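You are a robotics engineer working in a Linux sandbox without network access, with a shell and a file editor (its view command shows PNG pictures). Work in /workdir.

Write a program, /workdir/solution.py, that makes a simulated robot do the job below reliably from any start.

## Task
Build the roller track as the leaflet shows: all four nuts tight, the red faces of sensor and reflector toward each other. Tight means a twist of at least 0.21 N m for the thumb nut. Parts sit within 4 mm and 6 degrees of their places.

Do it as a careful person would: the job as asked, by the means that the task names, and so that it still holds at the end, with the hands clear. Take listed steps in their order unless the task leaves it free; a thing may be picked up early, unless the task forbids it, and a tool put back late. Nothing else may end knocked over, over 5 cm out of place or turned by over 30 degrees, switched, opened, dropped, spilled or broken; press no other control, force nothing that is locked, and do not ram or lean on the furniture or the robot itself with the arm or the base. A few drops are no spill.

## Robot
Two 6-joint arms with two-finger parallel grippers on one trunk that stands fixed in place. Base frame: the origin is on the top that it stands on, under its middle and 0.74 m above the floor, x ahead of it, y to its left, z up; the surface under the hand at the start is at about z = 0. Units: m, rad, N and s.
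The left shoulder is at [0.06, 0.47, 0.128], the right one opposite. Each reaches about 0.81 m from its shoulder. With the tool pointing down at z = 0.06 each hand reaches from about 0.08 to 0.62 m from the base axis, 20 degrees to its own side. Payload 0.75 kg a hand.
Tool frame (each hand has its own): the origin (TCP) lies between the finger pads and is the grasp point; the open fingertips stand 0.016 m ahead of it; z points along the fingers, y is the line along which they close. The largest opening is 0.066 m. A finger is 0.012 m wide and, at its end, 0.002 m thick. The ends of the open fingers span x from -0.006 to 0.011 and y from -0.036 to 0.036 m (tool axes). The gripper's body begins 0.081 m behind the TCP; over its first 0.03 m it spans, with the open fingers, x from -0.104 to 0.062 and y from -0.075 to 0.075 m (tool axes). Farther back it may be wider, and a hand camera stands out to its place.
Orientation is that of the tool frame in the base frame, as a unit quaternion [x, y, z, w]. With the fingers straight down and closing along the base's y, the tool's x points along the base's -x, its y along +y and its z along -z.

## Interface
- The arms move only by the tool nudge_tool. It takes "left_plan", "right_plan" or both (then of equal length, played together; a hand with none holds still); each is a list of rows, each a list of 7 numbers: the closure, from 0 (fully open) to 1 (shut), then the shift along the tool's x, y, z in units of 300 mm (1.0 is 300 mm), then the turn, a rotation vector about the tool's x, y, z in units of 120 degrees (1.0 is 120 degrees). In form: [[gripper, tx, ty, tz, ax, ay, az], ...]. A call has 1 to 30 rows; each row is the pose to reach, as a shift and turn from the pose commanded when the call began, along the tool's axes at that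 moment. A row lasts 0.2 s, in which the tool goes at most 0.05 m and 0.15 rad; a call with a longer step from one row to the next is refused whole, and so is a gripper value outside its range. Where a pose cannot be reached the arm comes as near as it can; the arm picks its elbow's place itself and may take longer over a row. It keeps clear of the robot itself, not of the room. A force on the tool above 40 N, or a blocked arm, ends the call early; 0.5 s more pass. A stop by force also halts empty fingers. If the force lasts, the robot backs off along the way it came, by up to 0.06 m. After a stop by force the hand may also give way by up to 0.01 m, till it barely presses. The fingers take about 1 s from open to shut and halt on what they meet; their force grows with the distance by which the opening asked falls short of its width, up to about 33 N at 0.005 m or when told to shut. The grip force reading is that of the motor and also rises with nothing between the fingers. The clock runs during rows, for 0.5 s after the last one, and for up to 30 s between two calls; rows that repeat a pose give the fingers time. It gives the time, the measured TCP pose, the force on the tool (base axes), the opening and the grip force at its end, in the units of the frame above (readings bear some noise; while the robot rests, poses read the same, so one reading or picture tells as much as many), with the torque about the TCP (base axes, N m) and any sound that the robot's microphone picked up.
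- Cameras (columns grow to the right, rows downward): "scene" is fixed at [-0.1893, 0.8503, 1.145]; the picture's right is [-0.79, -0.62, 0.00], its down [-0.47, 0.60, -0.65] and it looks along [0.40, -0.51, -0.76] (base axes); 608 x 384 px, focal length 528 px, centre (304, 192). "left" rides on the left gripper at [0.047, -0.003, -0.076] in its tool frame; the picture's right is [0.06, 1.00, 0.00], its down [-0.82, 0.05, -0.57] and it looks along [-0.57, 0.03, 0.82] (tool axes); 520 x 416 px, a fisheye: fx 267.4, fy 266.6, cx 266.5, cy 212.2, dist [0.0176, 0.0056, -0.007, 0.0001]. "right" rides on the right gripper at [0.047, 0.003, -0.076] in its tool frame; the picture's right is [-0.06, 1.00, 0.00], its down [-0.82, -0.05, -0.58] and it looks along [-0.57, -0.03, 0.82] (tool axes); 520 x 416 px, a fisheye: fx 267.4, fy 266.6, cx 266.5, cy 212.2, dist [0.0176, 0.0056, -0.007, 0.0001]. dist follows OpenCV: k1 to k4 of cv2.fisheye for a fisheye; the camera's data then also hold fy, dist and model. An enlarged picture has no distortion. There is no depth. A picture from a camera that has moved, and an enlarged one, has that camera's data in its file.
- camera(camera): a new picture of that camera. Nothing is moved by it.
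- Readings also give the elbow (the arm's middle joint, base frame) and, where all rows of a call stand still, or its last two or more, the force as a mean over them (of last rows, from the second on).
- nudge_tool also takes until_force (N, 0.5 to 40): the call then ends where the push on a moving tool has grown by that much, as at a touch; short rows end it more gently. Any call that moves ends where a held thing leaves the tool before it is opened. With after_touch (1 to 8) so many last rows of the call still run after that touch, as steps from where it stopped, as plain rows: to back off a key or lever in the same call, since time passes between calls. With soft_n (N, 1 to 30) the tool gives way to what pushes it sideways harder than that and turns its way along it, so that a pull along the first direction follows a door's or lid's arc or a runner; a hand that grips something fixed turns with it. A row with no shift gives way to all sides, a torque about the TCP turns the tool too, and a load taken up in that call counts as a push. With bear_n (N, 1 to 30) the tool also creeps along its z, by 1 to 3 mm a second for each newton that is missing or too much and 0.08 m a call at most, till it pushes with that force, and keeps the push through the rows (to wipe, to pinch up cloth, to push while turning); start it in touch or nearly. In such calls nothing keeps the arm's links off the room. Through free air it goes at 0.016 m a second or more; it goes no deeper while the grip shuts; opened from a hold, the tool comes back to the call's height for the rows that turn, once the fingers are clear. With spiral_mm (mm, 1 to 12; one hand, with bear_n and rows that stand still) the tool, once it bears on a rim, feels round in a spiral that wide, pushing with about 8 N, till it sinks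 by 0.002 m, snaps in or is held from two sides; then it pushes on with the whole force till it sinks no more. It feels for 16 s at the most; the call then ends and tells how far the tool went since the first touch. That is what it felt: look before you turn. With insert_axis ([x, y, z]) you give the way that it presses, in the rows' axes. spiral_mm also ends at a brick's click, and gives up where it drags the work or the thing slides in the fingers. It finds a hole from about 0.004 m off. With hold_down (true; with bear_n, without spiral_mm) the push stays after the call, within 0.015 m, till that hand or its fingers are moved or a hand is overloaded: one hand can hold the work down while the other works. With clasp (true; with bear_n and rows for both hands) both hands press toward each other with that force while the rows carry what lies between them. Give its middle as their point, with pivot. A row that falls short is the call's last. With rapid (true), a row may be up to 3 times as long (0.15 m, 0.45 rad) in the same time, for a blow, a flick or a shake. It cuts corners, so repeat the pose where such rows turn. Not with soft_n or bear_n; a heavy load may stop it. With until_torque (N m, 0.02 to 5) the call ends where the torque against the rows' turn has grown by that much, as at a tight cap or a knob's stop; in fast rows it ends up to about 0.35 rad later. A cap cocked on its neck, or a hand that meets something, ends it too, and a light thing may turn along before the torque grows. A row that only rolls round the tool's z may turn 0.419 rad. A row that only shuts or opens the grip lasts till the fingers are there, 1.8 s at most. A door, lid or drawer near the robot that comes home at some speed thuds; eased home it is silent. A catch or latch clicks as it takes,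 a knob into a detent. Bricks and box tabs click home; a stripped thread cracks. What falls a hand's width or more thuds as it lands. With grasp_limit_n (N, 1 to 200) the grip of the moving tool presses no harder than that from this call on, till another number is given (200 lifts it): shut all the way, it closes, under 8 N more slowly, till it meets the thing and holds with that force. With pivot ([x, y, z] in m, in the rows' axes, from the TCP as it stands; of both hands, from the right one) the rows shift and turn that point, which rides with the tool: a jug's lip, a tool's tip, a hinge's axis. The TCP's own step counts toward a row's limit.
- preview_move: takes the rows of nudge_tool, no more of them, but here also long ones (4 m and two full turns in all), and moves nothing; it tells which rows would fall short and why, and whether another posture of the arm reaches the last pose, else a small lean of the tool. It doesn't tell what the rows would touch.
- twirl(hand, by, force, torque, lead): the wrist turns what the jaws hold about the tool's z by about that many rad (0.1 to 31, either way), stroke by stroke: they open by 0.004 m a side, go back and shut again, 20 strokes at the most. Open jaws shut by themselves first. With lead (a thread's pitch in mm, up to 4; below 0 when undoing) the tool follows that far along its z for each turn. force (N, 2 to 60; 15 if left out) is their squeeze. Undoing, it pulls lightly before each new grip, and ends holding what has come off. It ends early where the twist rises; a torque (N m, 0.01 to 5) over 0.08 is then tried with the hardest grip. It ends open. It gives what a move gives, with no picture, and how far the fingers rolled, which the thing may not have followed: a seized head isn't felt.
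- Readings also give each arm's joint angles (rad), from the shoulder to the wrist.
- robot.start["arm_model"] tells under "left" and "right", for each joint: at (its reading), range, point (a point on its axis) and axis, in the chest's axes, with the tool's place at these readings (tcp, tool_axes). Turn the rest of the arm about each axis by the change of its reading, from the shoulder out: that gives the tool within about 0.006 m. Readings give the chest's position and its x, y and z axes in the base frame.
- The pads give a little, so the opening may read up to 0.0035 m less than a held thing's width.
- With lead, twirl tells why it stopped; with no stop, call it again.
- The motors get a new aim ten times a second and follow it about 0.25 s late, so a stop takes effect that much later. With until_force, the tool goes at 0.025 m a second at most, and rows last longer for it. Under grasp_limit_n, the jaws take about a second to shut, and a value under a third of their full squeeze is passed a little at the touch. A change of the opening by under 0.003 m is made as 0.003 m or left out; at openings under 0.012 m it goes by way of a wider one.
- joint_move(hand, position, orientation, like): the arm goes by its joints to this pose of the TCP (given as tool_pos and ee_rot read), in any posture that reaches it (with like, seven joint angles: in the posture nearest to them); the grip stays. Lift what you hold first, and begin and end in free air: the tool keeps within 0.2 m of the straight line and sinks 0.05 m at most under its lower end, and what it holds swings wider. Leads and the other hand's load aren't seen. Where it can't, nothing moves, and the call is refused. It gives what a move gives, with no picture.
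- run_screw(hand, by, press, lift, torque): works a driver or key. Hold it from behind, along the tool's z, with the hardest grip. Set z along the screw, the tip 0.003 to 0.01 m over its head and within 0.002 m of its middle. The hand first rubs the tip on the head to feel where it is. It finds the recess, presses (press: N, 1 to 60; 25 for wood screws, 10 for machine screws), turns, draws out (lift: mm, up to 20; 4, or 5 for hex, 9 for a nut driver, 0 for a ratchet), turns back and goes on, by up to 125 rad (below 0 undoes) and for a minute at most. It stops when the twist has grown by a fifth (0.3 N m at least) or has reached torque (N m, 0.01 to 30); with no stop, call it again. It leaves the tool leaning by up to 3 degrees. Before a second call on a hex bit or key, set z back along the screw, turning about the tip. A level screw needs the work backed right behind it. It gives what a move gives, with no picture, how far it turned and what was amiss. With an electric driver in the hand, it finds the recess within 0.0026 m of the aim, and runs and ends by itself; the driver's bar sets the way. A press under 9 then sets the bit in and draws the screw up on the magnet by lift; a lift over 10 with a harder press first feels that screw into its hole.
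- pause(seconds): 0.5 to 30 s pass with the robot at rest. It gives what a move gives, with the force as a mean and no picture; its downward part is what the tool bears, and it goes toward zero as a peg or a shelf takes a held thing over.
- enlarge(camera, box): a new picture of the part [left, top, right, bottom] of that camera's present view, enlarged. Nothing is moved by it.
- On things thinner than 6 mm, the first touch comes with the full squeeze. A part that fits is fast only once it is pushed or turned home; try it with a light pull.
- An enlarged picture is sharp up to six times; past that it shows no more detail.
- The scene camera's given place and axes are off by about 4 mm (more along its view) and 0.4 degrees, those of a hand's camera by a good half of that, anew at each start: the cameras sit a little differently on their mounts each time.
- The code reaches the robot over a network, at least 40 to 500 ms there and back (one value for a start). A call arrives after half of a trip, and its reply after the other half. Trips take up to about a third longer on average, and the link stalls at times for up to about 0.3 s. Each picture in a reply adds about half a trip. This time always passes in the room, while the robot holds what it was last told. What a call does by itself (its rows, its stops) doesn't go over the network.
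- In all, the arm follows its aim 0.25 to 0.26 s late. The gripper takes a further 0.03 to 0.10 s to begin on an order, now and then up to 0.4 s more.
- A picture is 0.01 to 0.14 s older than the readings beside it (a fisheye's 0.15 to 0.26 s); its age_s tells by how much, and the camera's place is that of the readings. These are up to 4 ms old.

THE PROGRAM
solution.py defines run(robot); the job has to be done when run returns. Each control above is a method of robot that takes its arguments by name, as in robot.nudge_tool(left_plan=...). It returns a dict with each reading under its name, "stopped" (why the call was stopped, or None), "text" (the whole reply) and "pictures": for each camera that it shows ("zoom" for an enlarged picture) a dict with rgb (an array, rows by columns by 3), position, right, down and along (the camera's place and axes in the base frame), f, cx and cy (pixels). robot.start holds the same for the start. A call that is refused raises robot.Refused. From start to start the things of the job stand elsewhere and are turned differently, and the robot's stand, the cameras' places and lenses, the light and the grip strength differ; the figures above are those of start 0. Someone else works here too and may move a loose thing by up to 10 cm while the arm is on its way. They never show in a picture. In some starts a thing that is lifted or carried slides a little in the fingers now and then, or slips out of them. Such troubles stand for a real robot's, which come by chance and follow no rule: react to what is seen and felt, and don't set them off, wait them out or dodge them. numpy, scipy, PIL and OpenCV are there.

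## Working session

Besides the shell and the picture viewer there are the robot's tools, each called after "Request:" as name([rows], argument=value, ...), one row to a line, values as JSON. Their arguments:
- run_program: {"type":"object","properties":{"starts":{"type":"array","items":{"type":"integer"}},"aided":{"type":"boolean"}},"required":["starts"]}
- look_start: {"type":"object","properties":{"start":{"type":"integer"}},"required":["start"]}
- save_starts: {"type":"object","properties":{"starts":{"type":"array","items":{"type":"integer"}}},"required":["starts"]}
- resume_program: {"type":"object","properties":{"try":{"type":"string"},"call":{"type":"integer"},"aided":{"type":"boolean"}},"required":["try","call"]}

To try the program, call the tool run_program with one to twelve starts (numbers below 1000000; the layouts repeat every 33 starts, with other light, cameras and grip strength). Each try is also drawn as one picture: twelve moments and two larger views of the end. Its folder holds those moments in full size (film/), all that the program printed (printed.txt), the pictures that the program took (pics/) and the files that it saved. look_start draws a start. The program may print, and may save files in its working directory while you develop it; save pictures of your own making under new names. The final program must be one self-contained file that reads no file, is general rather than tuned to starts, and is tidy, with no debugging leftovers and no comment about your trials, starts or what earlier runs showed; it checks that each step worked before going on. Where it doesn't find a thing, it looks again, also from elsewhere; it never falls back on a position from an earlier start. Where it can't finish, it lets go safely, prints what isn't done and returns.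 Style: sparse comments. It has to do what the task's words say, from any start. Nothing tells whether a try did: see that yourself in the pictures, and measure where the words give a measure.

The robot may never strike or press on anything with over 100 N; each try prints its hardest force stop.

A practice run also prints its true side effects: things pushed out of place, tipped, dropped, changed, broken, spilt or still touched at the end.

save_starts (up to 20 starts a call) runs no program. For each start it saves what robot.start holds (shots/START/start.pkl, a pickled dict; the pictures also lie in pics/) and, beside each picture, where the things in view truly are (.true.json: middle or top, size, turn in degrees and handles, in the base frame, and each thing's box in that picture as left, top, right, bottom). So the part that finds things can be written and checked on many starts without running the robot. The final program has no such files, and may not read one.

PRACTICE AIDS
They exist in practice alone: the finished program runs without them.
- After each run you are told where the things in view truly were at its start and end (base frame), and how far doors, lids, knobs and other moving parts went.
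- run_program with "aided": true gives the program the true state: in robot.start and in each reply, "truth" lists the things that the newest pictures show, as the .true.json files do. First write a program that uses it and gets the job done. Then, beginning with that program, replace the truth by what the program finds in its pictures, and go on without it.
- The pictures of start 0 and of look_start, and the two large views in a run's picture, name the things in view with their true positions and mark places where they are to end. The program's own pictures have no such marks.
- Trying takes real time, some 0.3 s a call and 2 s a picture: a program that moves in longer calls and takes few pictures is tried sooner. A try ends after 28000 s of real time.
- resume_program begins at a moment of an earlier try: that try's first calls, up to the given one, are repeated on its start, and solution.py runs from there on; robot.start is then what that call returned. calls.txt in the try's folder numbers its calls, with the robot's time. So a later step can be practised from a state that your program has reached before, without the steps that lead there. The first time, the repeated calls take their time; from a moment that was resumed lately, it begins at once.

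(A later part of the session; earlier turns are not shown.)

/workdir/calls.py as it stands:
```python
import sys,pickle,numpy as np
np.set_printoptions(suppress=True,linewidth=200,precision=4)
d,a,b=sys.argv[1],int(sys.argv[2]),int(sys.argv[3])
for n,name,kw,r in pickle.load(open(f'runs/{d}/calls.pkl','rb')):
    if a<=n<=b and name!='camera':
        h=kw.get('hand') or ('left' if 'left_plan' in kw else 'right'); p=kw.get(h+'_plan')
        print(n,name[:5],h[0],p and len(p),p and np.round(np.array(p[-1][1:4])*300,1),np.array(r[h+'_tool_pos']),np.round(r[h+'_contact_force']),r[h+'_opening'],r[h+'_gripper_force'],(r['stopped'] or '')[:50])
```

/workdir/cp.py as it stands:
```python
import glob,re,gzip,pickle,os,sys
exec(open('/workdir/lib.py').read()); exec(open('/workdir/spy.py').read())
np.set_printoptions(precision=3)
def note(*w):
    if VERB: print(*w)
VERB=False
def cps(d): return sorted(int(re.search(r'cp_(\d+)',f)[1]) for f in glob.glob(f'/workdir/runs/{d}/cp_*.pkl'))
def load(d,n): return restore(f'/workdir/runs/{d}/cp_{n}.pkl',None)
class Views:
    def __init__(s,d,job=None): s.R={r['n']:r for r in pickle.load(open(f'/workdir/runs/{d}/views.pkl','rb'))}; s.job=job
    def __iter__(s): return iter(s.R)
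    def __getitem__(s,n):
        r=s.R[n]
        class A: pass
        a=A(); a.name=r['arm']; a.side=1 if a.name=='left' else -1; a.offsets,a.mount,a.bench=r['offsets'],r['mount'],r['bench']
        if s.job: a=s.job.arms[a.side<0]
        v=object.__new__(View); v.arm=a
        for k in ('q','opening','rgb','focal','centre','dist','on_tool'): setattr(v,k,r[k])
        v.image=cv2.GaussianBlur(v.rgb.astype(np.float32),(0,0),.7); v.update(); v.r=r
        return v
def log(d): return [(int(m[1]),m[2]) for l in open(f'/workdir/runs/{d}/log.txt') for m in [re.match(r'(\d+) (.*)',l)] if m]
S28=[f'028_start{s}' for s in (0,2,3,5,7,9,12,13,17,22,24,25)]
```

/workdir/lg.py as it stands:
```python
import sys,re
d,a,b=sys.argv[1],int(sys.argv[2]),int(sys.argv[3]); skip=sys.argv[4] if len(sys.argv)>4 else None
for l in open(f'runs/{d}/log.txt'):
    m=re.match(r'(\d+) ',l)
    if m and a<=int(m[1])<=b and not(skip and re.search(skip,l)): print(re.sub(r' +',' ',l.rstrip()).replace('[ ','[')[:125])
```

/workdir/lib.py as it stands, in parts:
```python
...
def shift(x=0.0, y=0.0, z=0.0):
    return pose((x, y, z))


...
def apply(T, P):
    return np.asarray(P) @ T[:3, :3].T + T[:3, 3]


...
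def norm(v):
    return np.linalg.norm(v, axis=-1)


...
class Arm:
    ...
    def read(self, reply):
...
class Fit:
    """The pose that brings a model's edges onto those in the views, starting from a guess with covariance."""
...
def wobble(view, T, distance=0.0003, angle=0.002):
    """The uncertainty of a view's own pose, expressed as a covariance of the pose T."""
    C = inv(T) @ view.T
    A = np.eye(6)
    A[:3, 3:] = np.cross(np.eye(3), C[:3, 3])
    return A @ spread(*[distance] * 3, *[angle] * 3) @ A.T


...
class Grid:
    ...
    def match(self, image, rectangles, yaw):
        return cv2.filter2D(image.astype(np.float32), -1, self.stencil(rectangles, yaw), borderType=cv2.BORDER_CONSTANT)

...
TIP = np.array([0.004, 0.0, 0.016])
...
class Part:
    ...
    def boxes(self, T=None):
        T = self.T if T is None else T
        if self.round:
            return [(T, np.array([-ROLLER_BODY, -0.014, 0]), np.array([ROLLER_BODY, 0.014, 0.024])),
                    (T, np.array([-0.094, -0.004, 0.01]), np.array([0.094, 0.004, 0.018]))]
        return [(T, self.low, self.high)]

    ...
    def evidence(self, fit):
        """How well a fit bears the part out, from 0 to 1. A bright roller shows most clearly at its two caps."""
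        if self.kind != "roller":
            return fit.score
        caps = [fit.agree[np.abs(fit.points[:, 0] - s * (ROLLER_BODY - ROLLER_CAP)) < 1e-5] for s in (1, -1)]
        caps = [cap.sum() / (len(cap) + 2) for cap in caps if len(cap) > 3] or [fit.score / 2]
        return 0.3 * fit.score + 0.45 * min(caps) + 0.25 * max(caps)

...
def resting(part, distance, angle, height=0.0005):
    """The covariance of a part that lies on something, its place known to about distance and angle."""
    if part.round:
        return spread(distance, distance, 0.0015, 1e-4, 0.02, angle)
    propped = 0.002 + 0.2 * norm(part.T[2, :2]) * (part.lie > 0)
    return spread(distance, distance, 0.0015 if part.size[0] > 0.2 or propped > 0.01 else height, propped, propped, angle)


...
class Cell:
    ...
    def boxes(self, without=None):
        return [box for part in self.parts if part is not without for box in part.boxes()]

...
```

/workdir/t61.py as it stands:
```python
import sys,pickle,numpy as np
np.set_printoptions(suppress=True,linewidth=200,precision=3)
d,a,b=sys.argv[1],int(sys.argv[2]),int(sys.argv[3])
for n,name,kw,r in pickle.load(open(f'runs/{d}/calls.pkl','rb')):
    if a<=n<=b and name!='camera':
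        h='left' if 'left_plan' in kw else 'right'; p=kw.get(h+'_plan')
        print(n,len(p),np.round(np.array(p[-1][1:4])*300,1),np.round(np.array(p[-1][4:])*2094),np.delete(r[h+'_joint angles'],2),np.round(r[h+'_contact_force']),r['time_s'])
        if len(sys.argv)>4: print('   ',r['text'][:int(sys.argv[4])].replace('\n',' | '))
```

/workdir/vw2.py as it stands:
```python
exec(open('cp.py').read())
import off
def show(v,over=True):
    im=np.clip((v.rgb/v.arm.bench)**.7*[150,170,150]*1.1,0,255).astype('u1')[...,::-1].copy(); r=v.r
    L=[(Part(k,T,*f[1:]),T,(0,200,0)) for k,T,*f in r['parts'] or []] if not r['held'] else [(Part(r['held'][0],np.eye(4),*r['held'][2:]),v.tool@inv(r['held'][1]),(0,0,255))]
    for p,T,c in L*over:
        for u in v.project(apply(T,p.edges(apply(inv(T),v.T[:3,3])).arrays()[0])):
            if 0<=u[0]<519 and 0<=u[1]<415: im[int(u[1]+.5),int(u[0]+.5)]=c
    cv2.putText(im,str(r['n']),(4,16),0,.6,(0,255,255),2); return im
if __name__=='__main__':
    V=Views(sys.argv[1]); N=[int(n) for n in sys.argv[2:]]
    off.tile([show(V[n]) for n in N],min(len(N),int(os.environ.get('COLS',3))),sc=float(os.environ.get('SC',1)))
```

View /workdir/v/a.png

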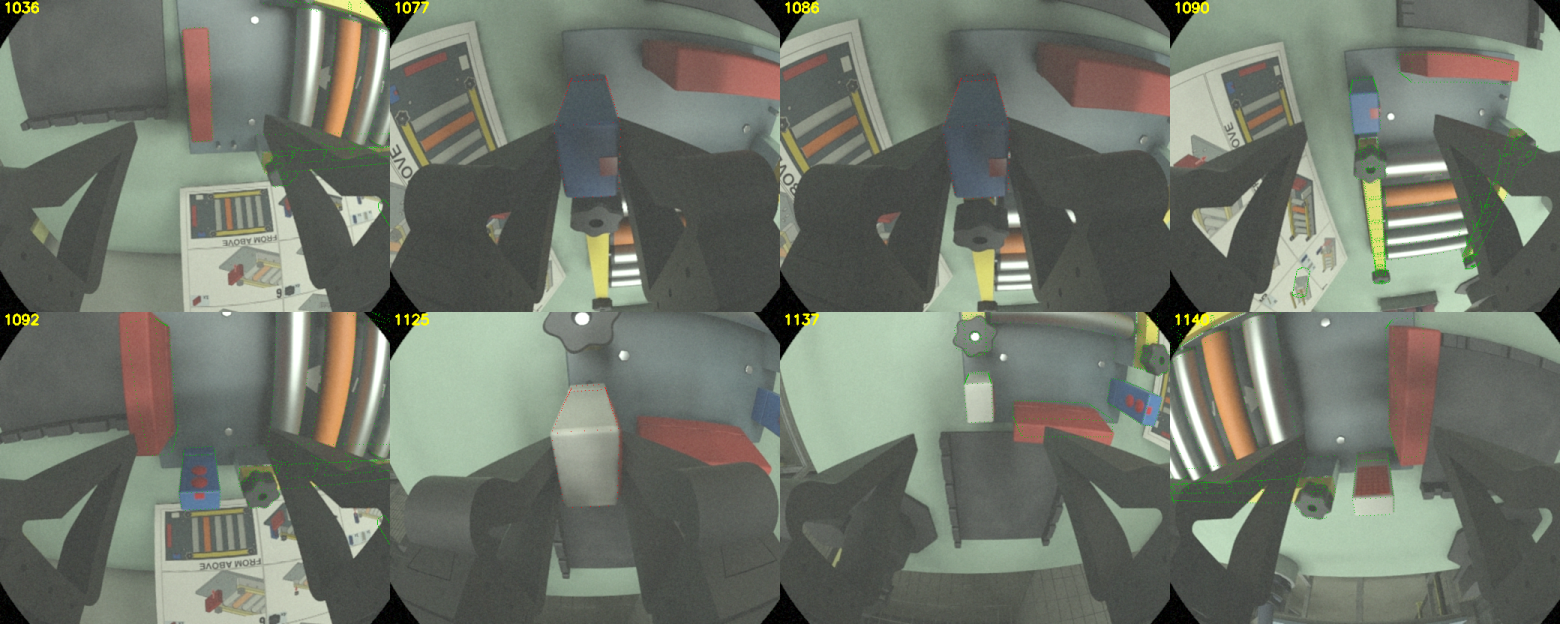

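```bash
cd /workdir && COLS=2 SC=1.4 timeout 200 python vw2.py 034_start19 1090 1092 1137 1140; python calls.py 034_start19 1091 1145 | cut -c1-120 | awk '{print}' | tail -45
```

```text
1091 nudge r 18 [-14.4  68.5  19.5] [ 0.3723 -0.2301  0.1323] [11.  8.  0.] 0.066 0.2 
1093 nudge r 12 [  93.7 -225.7 -120.5] [ 0.2949 -0.4595  0.263 ] [8. 1. 4.] 0.066 0.1 
1094 nudge l 17 [-348.1 -239.9   97. ] [0.6358 0.199  0.1684] [-17.   6.  -3.] 0.066 0.1 
1096 nudge l 6 [43.9 12.  50.6] [0.64   0.2042 0.1077] [ 3. -1.  5.] 0.058 0.2 
1098 nudge l 3 [ -9.4  -4.3 -10.9] [0.6398 0.2038 0.1012] [22. -7. -1.] 0.046 0.1 
1099 nudge l 6 [39.9  5.7 48.2] [0.6408 0.2046 0.0602] [ 0. -0.  6.] 0.046 0.1 
1100 nudge l 2 [0. 0. 0.] [0.641  0.2043 0.0587] [ 8. -2.  6.] 0.0329 31.1 
1101 nudge l 5 [-43.3  -8.8 -55.7] [0.6387 0.2043 0.1029] [ 3. -0. -7.] 0.0329 31.1 
1102 nudge l 5 [-39.2  -5.7 -54.6] [0.6358 0.2029 0.1763] [16. -5.  1.] 0.0329 31.0 
1104 nudge l 26 [ 143.9 -474.3  -63.2] [0.1779 0.0074 0.1655] [  5. -11.   0.] 0.0329 31.0 
1106 nudge l 7 [62.5  6.6 85.8] [0.178  0.0081 0.0682] [ 2. -1.  3.] 0.0329 31.1 
1108 nudge l 5 [5.9 4.5 9.3] [0.1788 0.0054 0.0588] [0. 2. 6.] 0.0329 31.1 
1109 nudge l 2 [0. 0. 0.] [0.1787 0.0057 0.0578] [1. 0. 5.] 0.0459 0.1 
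1110 nudge l 5 [-39.4  -4.6 -49.8] [0.179  0.0049 0.1065] [-0. -2. -8.] 0.0459 0.1 
1111 nudge l 5 [-34.2  -4.6 -53.4] [0.1765 0.0069 0.1703] [ 1. -1. -7.] 0.0658 0.0 
1112 nudge l 20 [ 294.2  122.4 -329.4] [0.2949 0.4415 0.2601] [ 8. -1.  4.] 0.0658 0.1 
1113 nudge r 22 [ 79.9 469.7  64. ] [ 0.1815 -0.0057  0.1654] [ -3. -13.  -3.] 0.066 0.0 
1115 nudge r 5 [ 3.3 -4.1 65.2] [ 0.1821 -0.0081  0.1064] [1. 2. 5.] 0.046 0.1 
1117 nudge r 3 [1.6 0.3 3.9] [ 0.1806 -0.0082  0.1013] [-1. -2.  3.] 0.034 0.0 
1118 nudge r 6 [ 0.7  1.  42.1] [ 0.1822 -0.0066  0.0594] [0. 2. 4.] 0.034 0.2 
1119 nudge r 2 [0. 0. 0.] [ 0.1825 -0.007   0.0583] [1. 6. 7.] 0.0208 30.4 
1120 nudge r 5 [  0.4  -0.2 -64.7] [ 0.1797 -0.0094  0.1044] [ 1. -0. -8.] 0.0208 30.9 
1121 nudge r 5 [ -4.6  -1.5 -62.9] [ 0.1815 -0.0094  0.1684] [-1. -0. -8.] 0.0208 31.7 
1123 nudge r 18 [ -71.9 -237.    18.2] [ 0.2678 -0.2385  0.1681] [ 6. 10.  2.] 0.0208 31.3 
1124 nudge r 5 [ 0.8 -2.  71.5] [ 0.267  -0.2411  0.1011] [1. 2. 6.] 0.0208 30.7 
1126 nudge r 6 [ 0.2 -0.8  7.3] [ 0.2676 -0.2418  0.0929] [-0. -2.  2.] 0.0208 31.3 
1127 nudge r 3 [1.3 0.2 2.6] [ 0.2678 -0.2419  0.091 ] [ 0. -1.  4.] 0.0208 31.4 
1128 nudge r 4 [ 1.2 -0.3  3.4] [ 0.2678 -0.24    0.0886] [ 1. -0.  5.] 0.0208 31.1 
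1129 nudge r 3 [ 0.2 -0.5  2.8] [ 0.2676 -0.2396  0.085 ] [2. 2. 5.] 0.0208 31.3 
1130 nudge r 5 [ 0.4 -0.8  9.7] [ 0.2669 -0.239   0.0763] [0. 1. 6.] 0.0208 31.1 
1132 nudge r 5 [ 0.2 -0.6  8.6] [ 0.267  -0.2391  0.0692] [ 2.  2. 13.] 0.0208 31.2 
1134 nudge r 2 [0. 0. 0.] [ 0.2665 -0.2395  0.0676] [0. 1. 5.] 0.0339 0.1 
1135 nudge r 3 [  1.    4.5 -32.7] [ 0.2676 -0.2396  0.0897] [ 0.  0. -7.] 0.0339 0.1 
1136 nudge r 6 [ -2.2   2.8 -78.7] [ 0.2687 -0.2368  0.1689] [ 0.  1. -6.] 0.0658 0.1 
1138 nudge r 30 [ 0.9 47.  31.5] [ 0.3128 -0.2332  0.1445] [-7. -7. -3.] 0.0658 0.0 
1139 nudge r 20 [  1.3 -23.1  15. ] [ 0.3379 -0.2353  0.1305] [-8. -8. -2.] 0.0658 0.1 
1141 nudge r 30 [ -61.   223.6 -121.1] [ 0.2972 -0.4536  0.2602] [8. 0. 1.] 0.0658 0.0 
1142 nudge r 4 [ 2.  -1.9 -0.9] [ 0.2953 -0.4561  0.2625] [8. 0. 4.] 0.0658 0.0 
```

View /workdir/v/a.png

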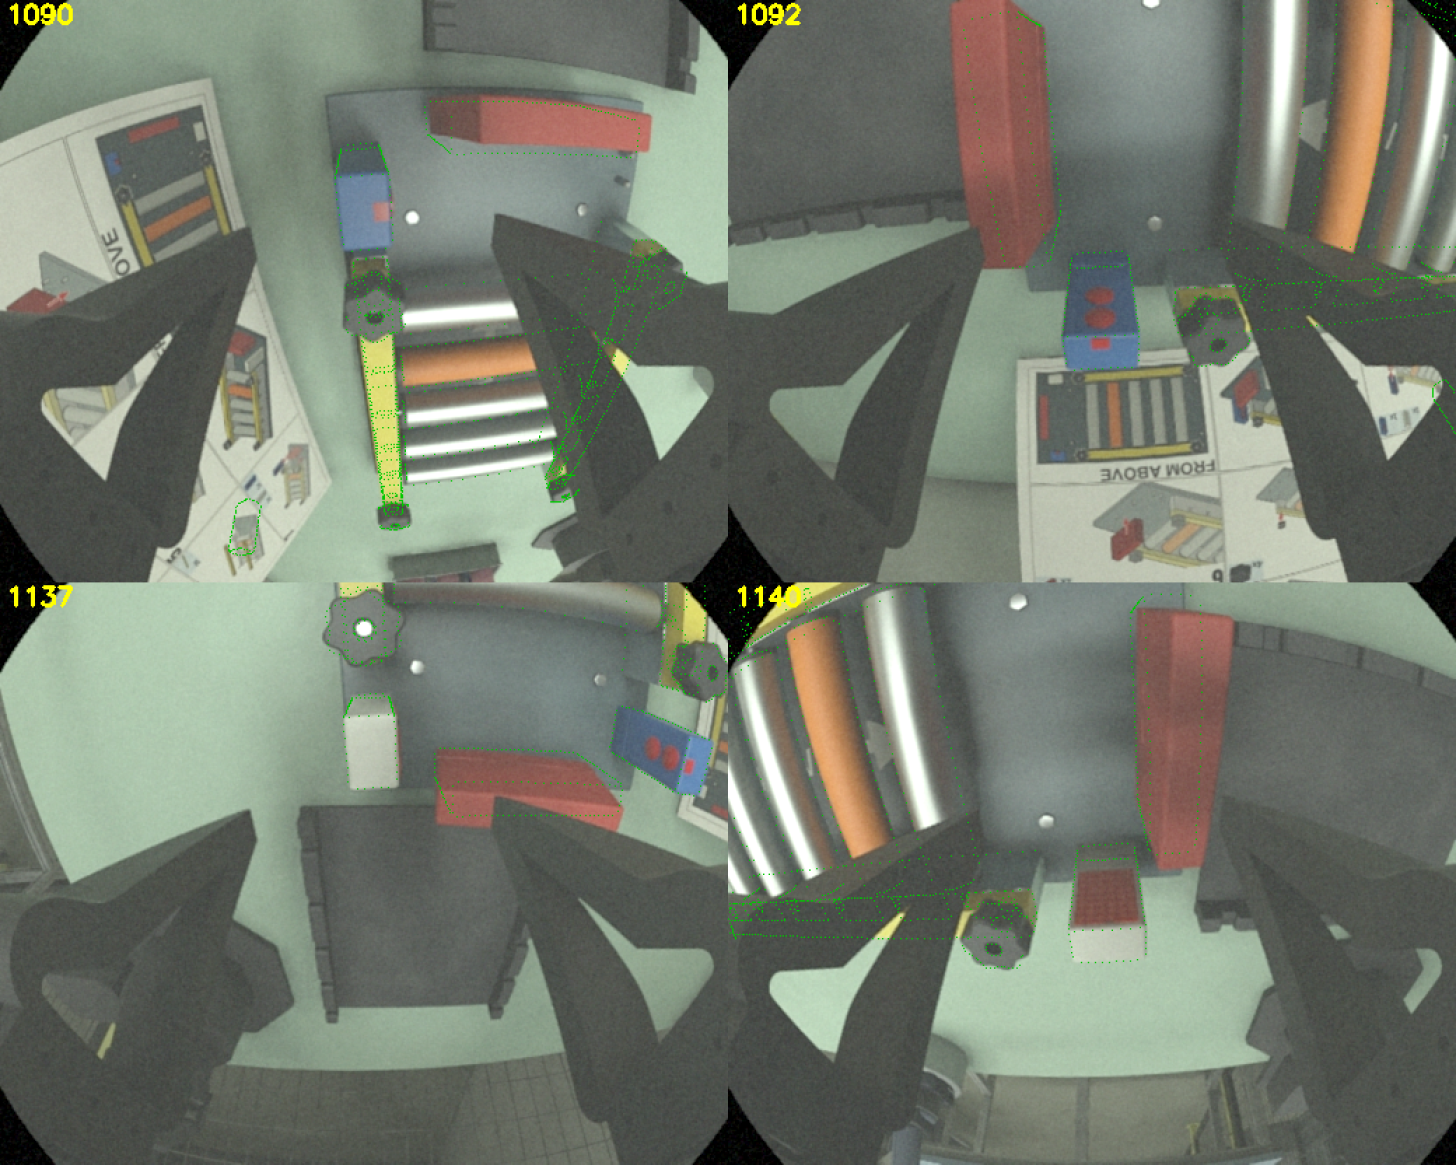

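```bash
cd /workdir && cat > t95.py <<'E'
import pickle,glob,numpy as np,sys
np.set_printoptions(precision=1,suppress=True)
k=0
for d in sorted(glob.glob('runs/03[234]_start*')):
    try: L=pickle.load(open(d+'/calls.pkl','rb'))
    except Exception: continue
    for i,(n,name,kw,r) in enumerate(L):
        if 'spiral_mm' in kw:
            a='left' if 'left_plan' in kw else 'right'
            nx=[x for x in L[i+1:i+6] if x[1]=='nudge_tool']
            p=np.array(r[a+'_tool_pos'])
            print(d[5:],n,r['stopped'] and r['stopped'][:30],np.array(r[a+'_contact_force']),'next',(np.array(nx[0][3][a+'_tool_pos'])-p)*1e3,nx[0][3][a+'_opening'],'|',[l for l in r['text'].split('\n') if 'first touch' in l or 'spiral' in l or 'sank' in l][0][:110] if k<100 else '')
            if d.endswith('034_start19'): T=r['text']
print(T[:900])
E
timeout 300 python t95.py | cut -c1-260
```

```text
032_start0 1025 stopped in row 2 (right hand): [-0.6 -1.3  0. ] next [ 0.1 -0.1  0. ] 0.0324 | the right tool went since the first touch: [-0.0012, -0.0008, -0.0123]
032_start1 1031 None [ 5.1 -1.   9.8] next [-6.1  5.7 -1.3] 0.0322 | the right tool went since the first touch: [0.0, 0.0009, -0.0005]
032_start12 970 None [ 1.7 -2.   5.9] next [-5.   5.1  0.2] 0.0341 | the right tool went since the first touch: [0.0011, 0.0015, 0.0]
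032_start12 1005 None [-14.3  27.5  14.5] next [  6.4   3.  -13.3] 0.0347 | the left tool went since the first touch: [0.001, -0.0001, -0.0017]
032_start13 995 None [4.9 0.3 4.6] next [-7.4  5.6 -0.6] 0.0325 | the right tool went since the first touch: [0.0005, 0.0013, -0.001]
032_start17 1100 None [ 6.   6.8 10.3] next [-1.5 -0.8 -2.6] 0.0323 | the right tool went since the first touch: [0.0008, 0.0009, -0.0003]
032_start17 1183 None [-0.5  8.3  7.8] next [ -5.6   1.2 -10.3] 0.0342 | the left tool went since the first touch: [-0.0007, 0.0023, -0.0005]
032_start3 975 None [4.4 4.5 9.9] next [-0.3 -1.6 -1.1] 0.0322 | the right tool went since the first touch: [-0.0007, 0.0005, -0.0007]
032_start5 1023 None [ 5.7  0.1 11.8] next [-3.2  3.6 -2.3] 0.0323 | the right tool went since the first touch: [0.0009, 0.0011, -0.0006]
032_start5 1078 stopped in row 2 (right hand): [-1.  -0.5  1.3] next [0.  0.  0.1] 0.0338 | the right tool went since the first touch: [-0.0008, -0.0052, -0.0118]
032_start8 1048 stopped in row 2 (left hand):  [-1.6  1.5 -0.1] next [-0.3 -0.3  0.3] 0.0341 | the left tool went since the first touch: [-0.0006, 0.0048, -0.0143]
033_start14 1077 stopped in row 2 (right hand): [-0.1 -1.6  1.5] next [ 0.2 -0.2  0.1] 0.0323 | the right tool went since the first touch: [-0.0028, 0.001, -0.013]
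033_start14 1132 stopped in row 2 (right hand): [-3.7 -3.5 -1.7] next [0.4 0.2 0. ] 0.034 | the right tool went since the first touch: [-0.0006, 0.0, -0.0119]
033_start14 1188 stopped in row 2 (right hand): [-0.4  0.3  4.4] next [0.2 0.3 0. ] 0.034 | the right tool went since the first touch: [-0.0036, 0.0024, -0.0125]
033_start15 1140 None [12.6 15.7  8.5] next [0.1 0.1 0.1] 0.0322 | the right tool went since the first touch: [-0.0011, -0.0021, 0.0001]
033_start15 1221 stopped in row 2 (left hand):  [ 2.1 -5.5  2.5] next [ 0.4  0.2 -0.3] 0.0338 | the left tool went since the first touch: [-0.0009, 0.0058, -0.0123]
033_start18 1075 None [6.5 3.  9.5] next [-3.5  3.5 -2.2] 0.0338 | the right tool went since the first touch: [0.0011, 0.0019, 0.0002]
033_start19 1316 None [13.4 19.   4.7] next [-0.6 -6.9 -1.7] 0.0333 | the right tool went since the first touch: [-0.0002, -0.0021, -0.0003]
033_start19 1370 stopped in row 2 (right hand): [-2.3 -1.6 -0.2] next [-0.1  0.   0.1] 0.034 | the right tool went since the first touch: [-0.0013, -0.0035, -0.0125]
033_start23 1215 None [11.  14.   5.8] next [-1.6 -6.5 -3.5] 0.033 | the right tool went since the first touch: [-0.0014, -0.0013, 0.0004]
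033_start23 1268 stopped in row 2 (right hand): [-3.  -2.1  0.9] next [0. 0. 0.] 0.0339 | the right tool went since the first touch: [-0.0009, -0.0002, -0.0124]
033_start26 1029 None [12.9 12.3  7.1] next [-3.1 -4.5 -4.2] 0.034 | the right tool went since the first touch: [-0.0013, -0.001, 0.0]
033_start27 1061 None [17.1 16.4  7.8] next [-0.2 -0.2  0.2] 0.034 | the right tool went since the first touch: [-0.001, -0.0006, 0.0002]
033_start27 1119 None [ 4.3  3.2 10.1] next [0.1 0.  0.1] 0.034 | the right tool went since the first touch: [-0.0001, 0.0017, 0.0001]
034_start18 1101 stopped in row 2 (right hand): [-0.4  0.2  3.4] next [ 0.  -0.1  0.1] 0.0323 | the right tool went since the first touch: [-0.0031, 0.0004, -0.0129]
034_start18 1201 None [ 5.2  2.1 11.4] next [0.3 0.3 0. ] 0.0338 | the right tool went since the first touch: [-0.001, 0.0007, -0.0004]
034_start19 1085 None [19.3 16.4  6.9] next [ -1.9 -13.4  -4.9] 0.034 | the right tool went since the first touch: [-0.0014, -0.0017, 0.0004]
034_start20 1102 stopped in row 2 (right hand): [-0.5 -1.8  1.2] next [0.  0.1 0. ] 0.0323 | the right tool went since the first touch: [-0.0016, -0.0027, -0.0128]
034_start22 1204 None [ 0.1  8.4 10.3] next [0.2 0.4 0.4] 0.034 | the left tool went since the first touch: [-0.0015, 0.0003, -0.0004]
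034_start28 1155 None [-2.  -3.7  6.4] next [-1.3 -1.4 -5.6] 0.0323 | the right tool went since the first touch: [-0.0005, -0.0012, -0.0002]
034_start29 1082 stopped in row 2 (right hand): [-1.1 -1.3  1.1] next [ 0.1 -0.1  0.1] 0.034 | the right tool went since the first touch: [-0.0015, -0.004, -0.0123]
034_start30 1337 None [8.5 4.8 9.6] next [-1.2  0.  -3. ] 0.034 | the right tool went since the first touch: [0.0012, 0.0014, 0.0]
034_start31 1133 None [-4.1 -3.   4.1] next [-0.5 -4.6 -5.7] 0.0343 | the right tool went since the first touch: [-0.0011, -0.0014, -0.0002]
034_start43 1077 None [5.9 1.8 8.2] next [ 0.1 -0.1  0. ] 0.0323 | the right tool went since the first touch: [0.0002, 0.0004, -0.0012]
time_s: 2460.6
left_tool_pos: [0.2911, 0.4423, 0.2607]
left_ee_rot: [0.0, 0.999, -0.034, -0.013]
left_contact_force: [1.2, 0.0, 0.2]
left_mean force: [0.93, -0.03, 0.14]
left_moment: [0.0, 0.0, 0.0]
left_opening: 0.066
left_gripper_force: 0.1
left_joint angles: [0.059, -0.398, 0.0, 1.861, 0.07, 1.702, 0.068]
left_elbow: [-0.0011, 0.4739, 0.4281]
right_tool_pos: [0.438, -0.2296, 0.0695]
right_ee_rot: [0.745, -0.666, 0.02, -0.008]
right_contact_force: [19.3, 16.4, 6.9]
right_mean force: [2.08, 0.4, 9.59]
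right_moment: [0.06, -0.06, -0.04]
right_opening: 0.021
right_gripper_force: 31.3
right_joint angles: [0.581, 0.379, 0.0, 1.588, -0.038, 1.15, -1.087]
right_elbow: [0.199, -0.379, 0.3849]
right joints allow a turn about the tool's z of: [4.014, -1.92]
the right tool went since the first touch: [-0.0014, -0.0017, 0.0004]
chest position: [-0.0001, 0.0001, 0.128]
chest axes: [[1.0, 0.0, 0.000
```

```bash
cd /workdir && python lg.py 034_start6 335 385 | cut -c1-200; python calls.py 034_start6 345 376 | cut -c1-150
```

```text
336 above [1.3 1.3 0.3 1.3 2.1 -0.3]
338 in hand strip 85 0.97 [0. 0.6 0. -2.3 -14.1 0.4]
338 plate 59 0.58 [0.3 -0.1 0.1]
338 level 0.007 [-0.1 0.7 4.9 -0.1 0.3 5.6] [4.1 -4.4 3.2]
340 in hand strip 85 0.97 [-0. 0.6 0. -1.8 -13.9 0. ]
340 plate 55 0.56 [0.3 -0.3 0.5]
344 above [0.3 0.7 2.8 0.3 1.2 4. ]
346 in hand strip 85 0.98 [-0. 0.1 0.2 0.4 -15.1 0.2]
346 plate 58 0.65 [0.5 -0.5 0.2]
346 level 0.007 [1.4 0.6 -0.4 1.4 0.1 -0.7] [1.8 -2.3 3.9]
348 in hand strip 84 0.99 [0. 0.2 0.2 -0.2 -16.1 -0.6]
348 plate 60 0.83 [0.5 -0.3 0.3]
348 level 0.017 [1.3 0.3 -0.2 1.3 0.6 -1.4] [3.4 -3.7 4.6]
350 in hand strip 84 0.94 [0.1 0.2 0.1 -0.3 -17.4 1.5]
350 plate 59 0.91 [0.4 -0.4 0.1]
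350 level 0.08 [1.6 0.6 1.4 1.6 0.6 0. ] [1.7 -1.9 5.4]
351 in hand strip 84 0.93 [0.1 0.2 0.1 -0.2 -16.4 1.8]
351 plate 57 0.92 [0.4 -0.5 0.2]
353 in hand strip 85 0.94 [0.1 0.4 0.2 -1. -18.1 0.3]
353 plate 59 0.87 [0.4 -0.4 0.3]
353 settle [100.7 -0. 0. -99.3 0.5 -0.9] [-6.9 8.7 1.9]
357 confirm strip 115 0.94 0.94 False [-0.4 0.2 0.3 0. 0.2 -2.6]
357 == left strip -> near strip 0.8 tilt 8
359 refine strip 166 0.99 0.99 [-0.4 0.8 -0.2 0. -0.4 -3. ]
362 refine strip 122 0.79 0.79 [0. -1.8 -0.4 -0.2 -0.3 -3.7]
362 joint [-0. 0.6 0.4 0.6 -0.4 -6.9] 0.2
365 grip [-1.8 -1.6 -0.7 -1.6 -3.4 -3.5] [-1.5 -0.5 0.2 -5.5 -6.3 -6. ] 0.0173
368 in hand strip 109 0.76 [0. -0. 0.4 0.3 -5.6 -2.1]
369 FAILED the left arm fell short
371 ! nudge_tool stopped in row 6 (left hand): the held thing left the tool; the commanded pose is now the measured one
371 FAILED the left arm was stopped: stopped in row 6 (left hand): the held thing left the tool; the commanded pose is now th
345 nudge l 5 [-4.5 -0.1  9. ] [ 0.4358 -0.0217  0.0847] [ 2. -2.  4.] 0.0173 19.7 
347 nudge l 5 [-3.7  0.4  9.2] [ 0.4358 -0.0215  0.0747] [ 3. -4.  5.] 0.0173 20.2 
349 nudge l 5 [-4.6  0.4 10.6] [ 0.4352 -0.0215  0.0641] [ 2. -2.  5.] 0.0173 20.3 
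352 nudge l 3 [ 3.6 -3.6 -2.9] [ 0.4357 -0.0222  0.064 ] [-7.  9.  2.] 0.0173 19.9 
354 nudge l 2 [0. 0. 0.] [ 0.436  -0.0229  0.0647] [-11.  14.  -1.] 0.0303 0.0 
355 nudge l 4 [ 23.8  -2.3 -51.9] [ 0.4351 -0.0229  0.1006] [ 2. -1. -7.] 0.0303 0.1 
356 nudge l 4 [ -5.7  10.5 -22.6] [ 0.426  -0.0107  0.1227] [ 15. -16.  -0.] 0.066 0.0 
358 nudge l 19 [-216.1   95.7 -124.3] [0.3227 0.2353 0.1526] [ 6. -6.  0.] 0.066 0.0 
360 nudge l 5 [-55.6  -1.   36.3] [0.3805 0.2402 0.1297] [-8.  6. -1.] 0.066 0.1 
361 nudge l 6 [19.4  0.5 88.2] [0.3819 0.2394 0.043 ] [1. 0. 5.] 0.042 0.1 
363 nudge l 3 [ 3.7 -4.2  2.7] [0.379  0.2355 0.0394] [ 2. -1.  4.] 0.03 0.1 
364 nudge l 4 [ 0.2  3.5 19. ] [0.3818 0.2351 0.0215] [ 2. -2.  5.] 0.03 0.1 
365 nudge l 2 [0. 0. 0.] [0.3817 0.2361 0.0207] [ 4. -2.  6.] 0.0173 19.8 
366 nudge l 3 [ -8.6  -1.3 -33.7] [0.3791 0.2385 0.0441] [-0. -0. -8.] 0.0173 20.2 
367 nudge l 6 [-17.6   0.8 -85.8] [0.3817 0.2396 0.1319] [ 1.  1. -7.] 0.0173 20.3 
369 nudge l 18 [ 128.1 -277.   -13.8] [ 0.2918 -0.0219  0.1267] [-5. 21. -4.] 0.0293 19.7 
370 nudge l 2 [0. 0. 0.] [ 0.2653 -0.0348  0.127 ] [-6. 18. -0.] 0.043 6.1 
371 nudge l 23 [ 444.4  122.6 -188.4] [0.3314 0.0372 0.1742] [ 5. -8.  4.] 0.0402 0.0 stopped in row 6 (left hand): the held thing left 
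372 nudge l 19 [ 403.    49.7 -131.9] [0.3076 0.4545 0.2594] [ 8. -2.  4.] 0.0402 0.1 
373 nudge r 21 [-67.3  16.1  72. ] [ 0.3668 -0.4293  0.1974] [-1. -1. -0.] 0.066 0.1 
375 nudge r 17 [-359.6  231.8  -36.6] [ 0.0714 -0.1252  0.174 ] [ 0. -9. -4.] 0.066 0.0 
```

```bash
cd /workdir && ls runs/034_start6 | head -30 | tr '\n' ' '; ls runs/034_start6/film; python t61.py 034_start6 366 372; COLS=3 SC=1 timeout 200 python vw2.py 034_start6 359 362 368 374 376 378
```

```text
calls.pkl calls.txt cp_106.pkl cp_154.pkl cp_159.pkl cp_199.pkl cp_226.pkl cp_253.pkl cp_281.pkl cp_309.pkl cp_357.pkl cp_369.pkl cp_371.pkl cp_403.pkl cp_436.pkl cp_469.pkl cp_500.pkl cp_532.pkl cp_59.pkl film film.png log.txt pics printed.txt solution.py views.pkl 00_0s.png
01_41s.png
02_67s.png
03_147s.png
04_210s.png
05_263s.png
06_363s.png
07_450s.png
08_623s.png
09_870s.png
10_968s.png
11_1080s.png
366 3 [ -8.6  -1.3 -33.7] [ 19. -18.  -1.] [ 0.691  0.208  1.96  -0.166  0.853  0.796] [-0. -0. -8.] 592.7
367 6 [-17.6   0.8 -85.8] [-5. -3. -8.] [ 0.684  0.084  1.803 -0.138  1.131  0.744] [ 1.  1. -7.] 594.5
369 18 [ 128.1 -277.   -13.8] [ 231.   12. 1548.] [ 1.138  0.597  1.033 -0.019  1.381 -0.211] [-5. 21. -4.] 599.0
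370 2 [0. 0. 0.] [0. 0. 0.] [ 1.187  0.6    1.026 -0.005  1.381 -0.319] [-6. 18. -0.] 600.7
371 23 [ 444.4  122.6 -188.4] [ -119.   153. -1376.] [ 1.009  0.461  1.101  0.005  1.459 -0.389] [ 5. -8.  4.] 603.0
372 19 [ 403.    49.7 -131.9] [ -118.   154. -1418.] [ 0.105 -0.372  1.843 -0.052  1.658  0.122] [ 8. -2.  4.] 607.8
```

View /workdir/v/a.png

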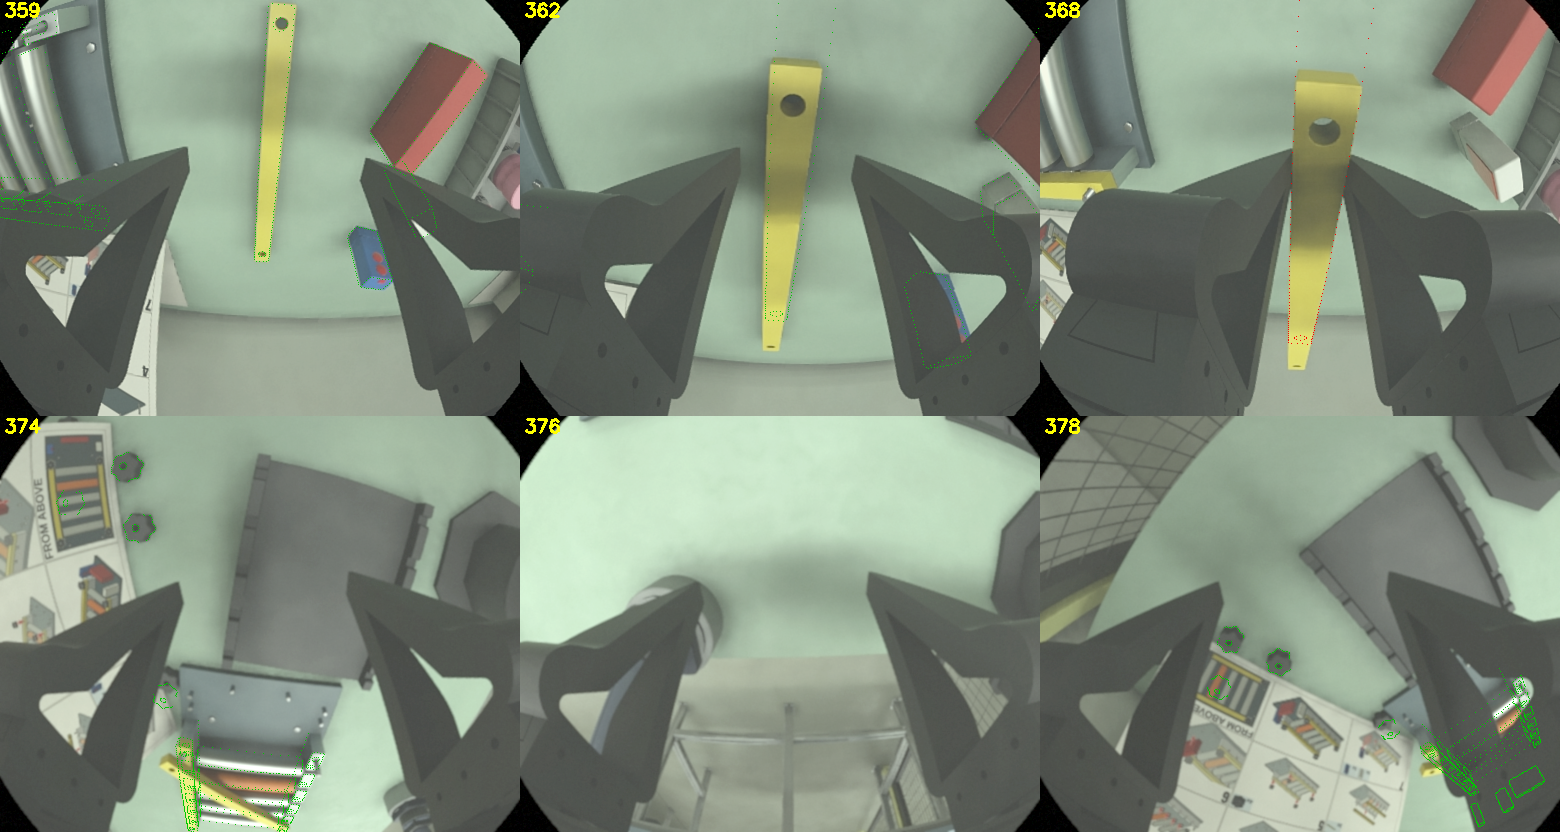

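```bash
cd /workdir && cat > t96.py <<'E'
exec(open('cp.py').read())
import time
def scan(view,part,boxes):
    prior=resting(part,0.003,0.02)+wobble(view,part.T)
    fit=Fit([view],part.edges,part.T,prior,(9,6,4,2.5),boxes)
    out=[]
    for d in np.arange(-0.105,0.106,0.005):
        if abs(d)>0.012:
            f=Fit([view],part.edges,fit.T@shift(d),prior,(6,2.5),boxes); out.append((f.merit,d,f))
    m,d,f=max(out,key=lambda o:o[0])
    return fit,d,f
for d in sys.argv[1:]:
    V=Views(d); L=log(d)
    for n,l in L:
        m=re.match(r'refine (strip|rail|roller|brake roller|end stop) ',l)
        if m and n in V.R:
            v=V[n]; P=[Part(k,T,lie) for k,T,f,lie in v.r['parts']]
            c=[p for p,r in zip(P,v.r['parts']) if p.kind==m[1] and not r[2]]
            if not c: continue
            part=min(c,key=lambda p:norm((p.middle-apply(v.tool,TIP))[:2]))
            t=time.time(); fit,s,f=scan(v,part,[b for p in P if p is not part for b in p.boxes()])
            print(d[4:],n,part.kind,fit.seen,'%.2f m%.1f | %.3f %d %.2f m%.1f gain %.1f ev %.2f %.2f t%.1f'%(fit.score,fit.merit,s,f.seen,f.score,f.merit,f.merit-fit.merit,part.evidence(fit),part.evidence(f),time.time()-t),flush=True)
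E
timeout 550 python t96.py 034_start6 034_start19 034_start25 034_start31 034_start22 > o96.txt; wc -l o96.txt; awk '{for(i=1;i<=NF;i++) if($i=="gain" && $(i+1)>-3) print}' o96.txt
```

```text
128 o96.txt
start6 157 roller 48 0.22 m-0.0 | 0.105 40 0.15 m-1.4 gain -1.3 ev 0.31 0.05 t0.5
start6 159 roller 84 0.15 m-4.1 | -0.060 89 0.18 m-0.6 gain 3.5 ev 0.12 0.05 t0.6
start6 284 roller 40 0.32 m3.0 | -0.035 57 0.28 m5.7 gain 2.7 ev 0.43 0.08 t0.3
start6 362 strip 122 0.79 m63.7 | 0.085 172 0.96 m96.6 gain 32.9 ev 0.79 0.96 t0.4
start19 80 rail 140 0.58 m49.8 | 0.050 166 0.49 m49.5 gain -0.3 ev 0.58 0.49 t0.6
start19 183 roller 60 0.53 m15.7 | 0.035 70 0.54 m24.7 gain 9.0 ev 0.58 0.16 t0.3
start31 237 rail 153 0.69 m70.4 | 0.050 177 0.63 m74.6 gain 4.2 ev 0.69 0.63 t0.7
start31 270 roller 86 0.35 m12.7 | -0.020 89 0.35 m12.6 gain -0.1 ev 0.31 0.11 t0.6
start31 415 roller 60 0.25 m0.3 | -0.065 55 0.29 m6.0 gain 5.8 ev 0.45 0.10 t0.6
start31 417 roller 86 0.29 m7.2 | -0.035 89 0.31 m10.3 gain 3.1 ev 0.33 0.10 t0.5
start22 137 roller 60 0.36 m9.0 | -0.020 55 0.36 m8.1 gain -0.9 ev 0.34 0.11 t0.6
start22 139 roller 82 0.31 m9.5 | -0.020 89 0.32 m9.9 gain 0.4 ev 0.30 0.10 t0.6
start22 187 roller 62 0.36 m8.9 | -0.020 60 0.31 m6.6 gain -2.3 ev 0.31 0.09 t0.6
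start22 189 roller 86 0.28 m7.0 | -0.020 89 0.28 m6.4 gain -0.6 ev 0.29 0.08 t0.6
start22 274 roller 86 0.32 m10.4 | -0.020 89 0.32 m9.9 gain -0.5 ev 0.30 0.10 t0.4
```

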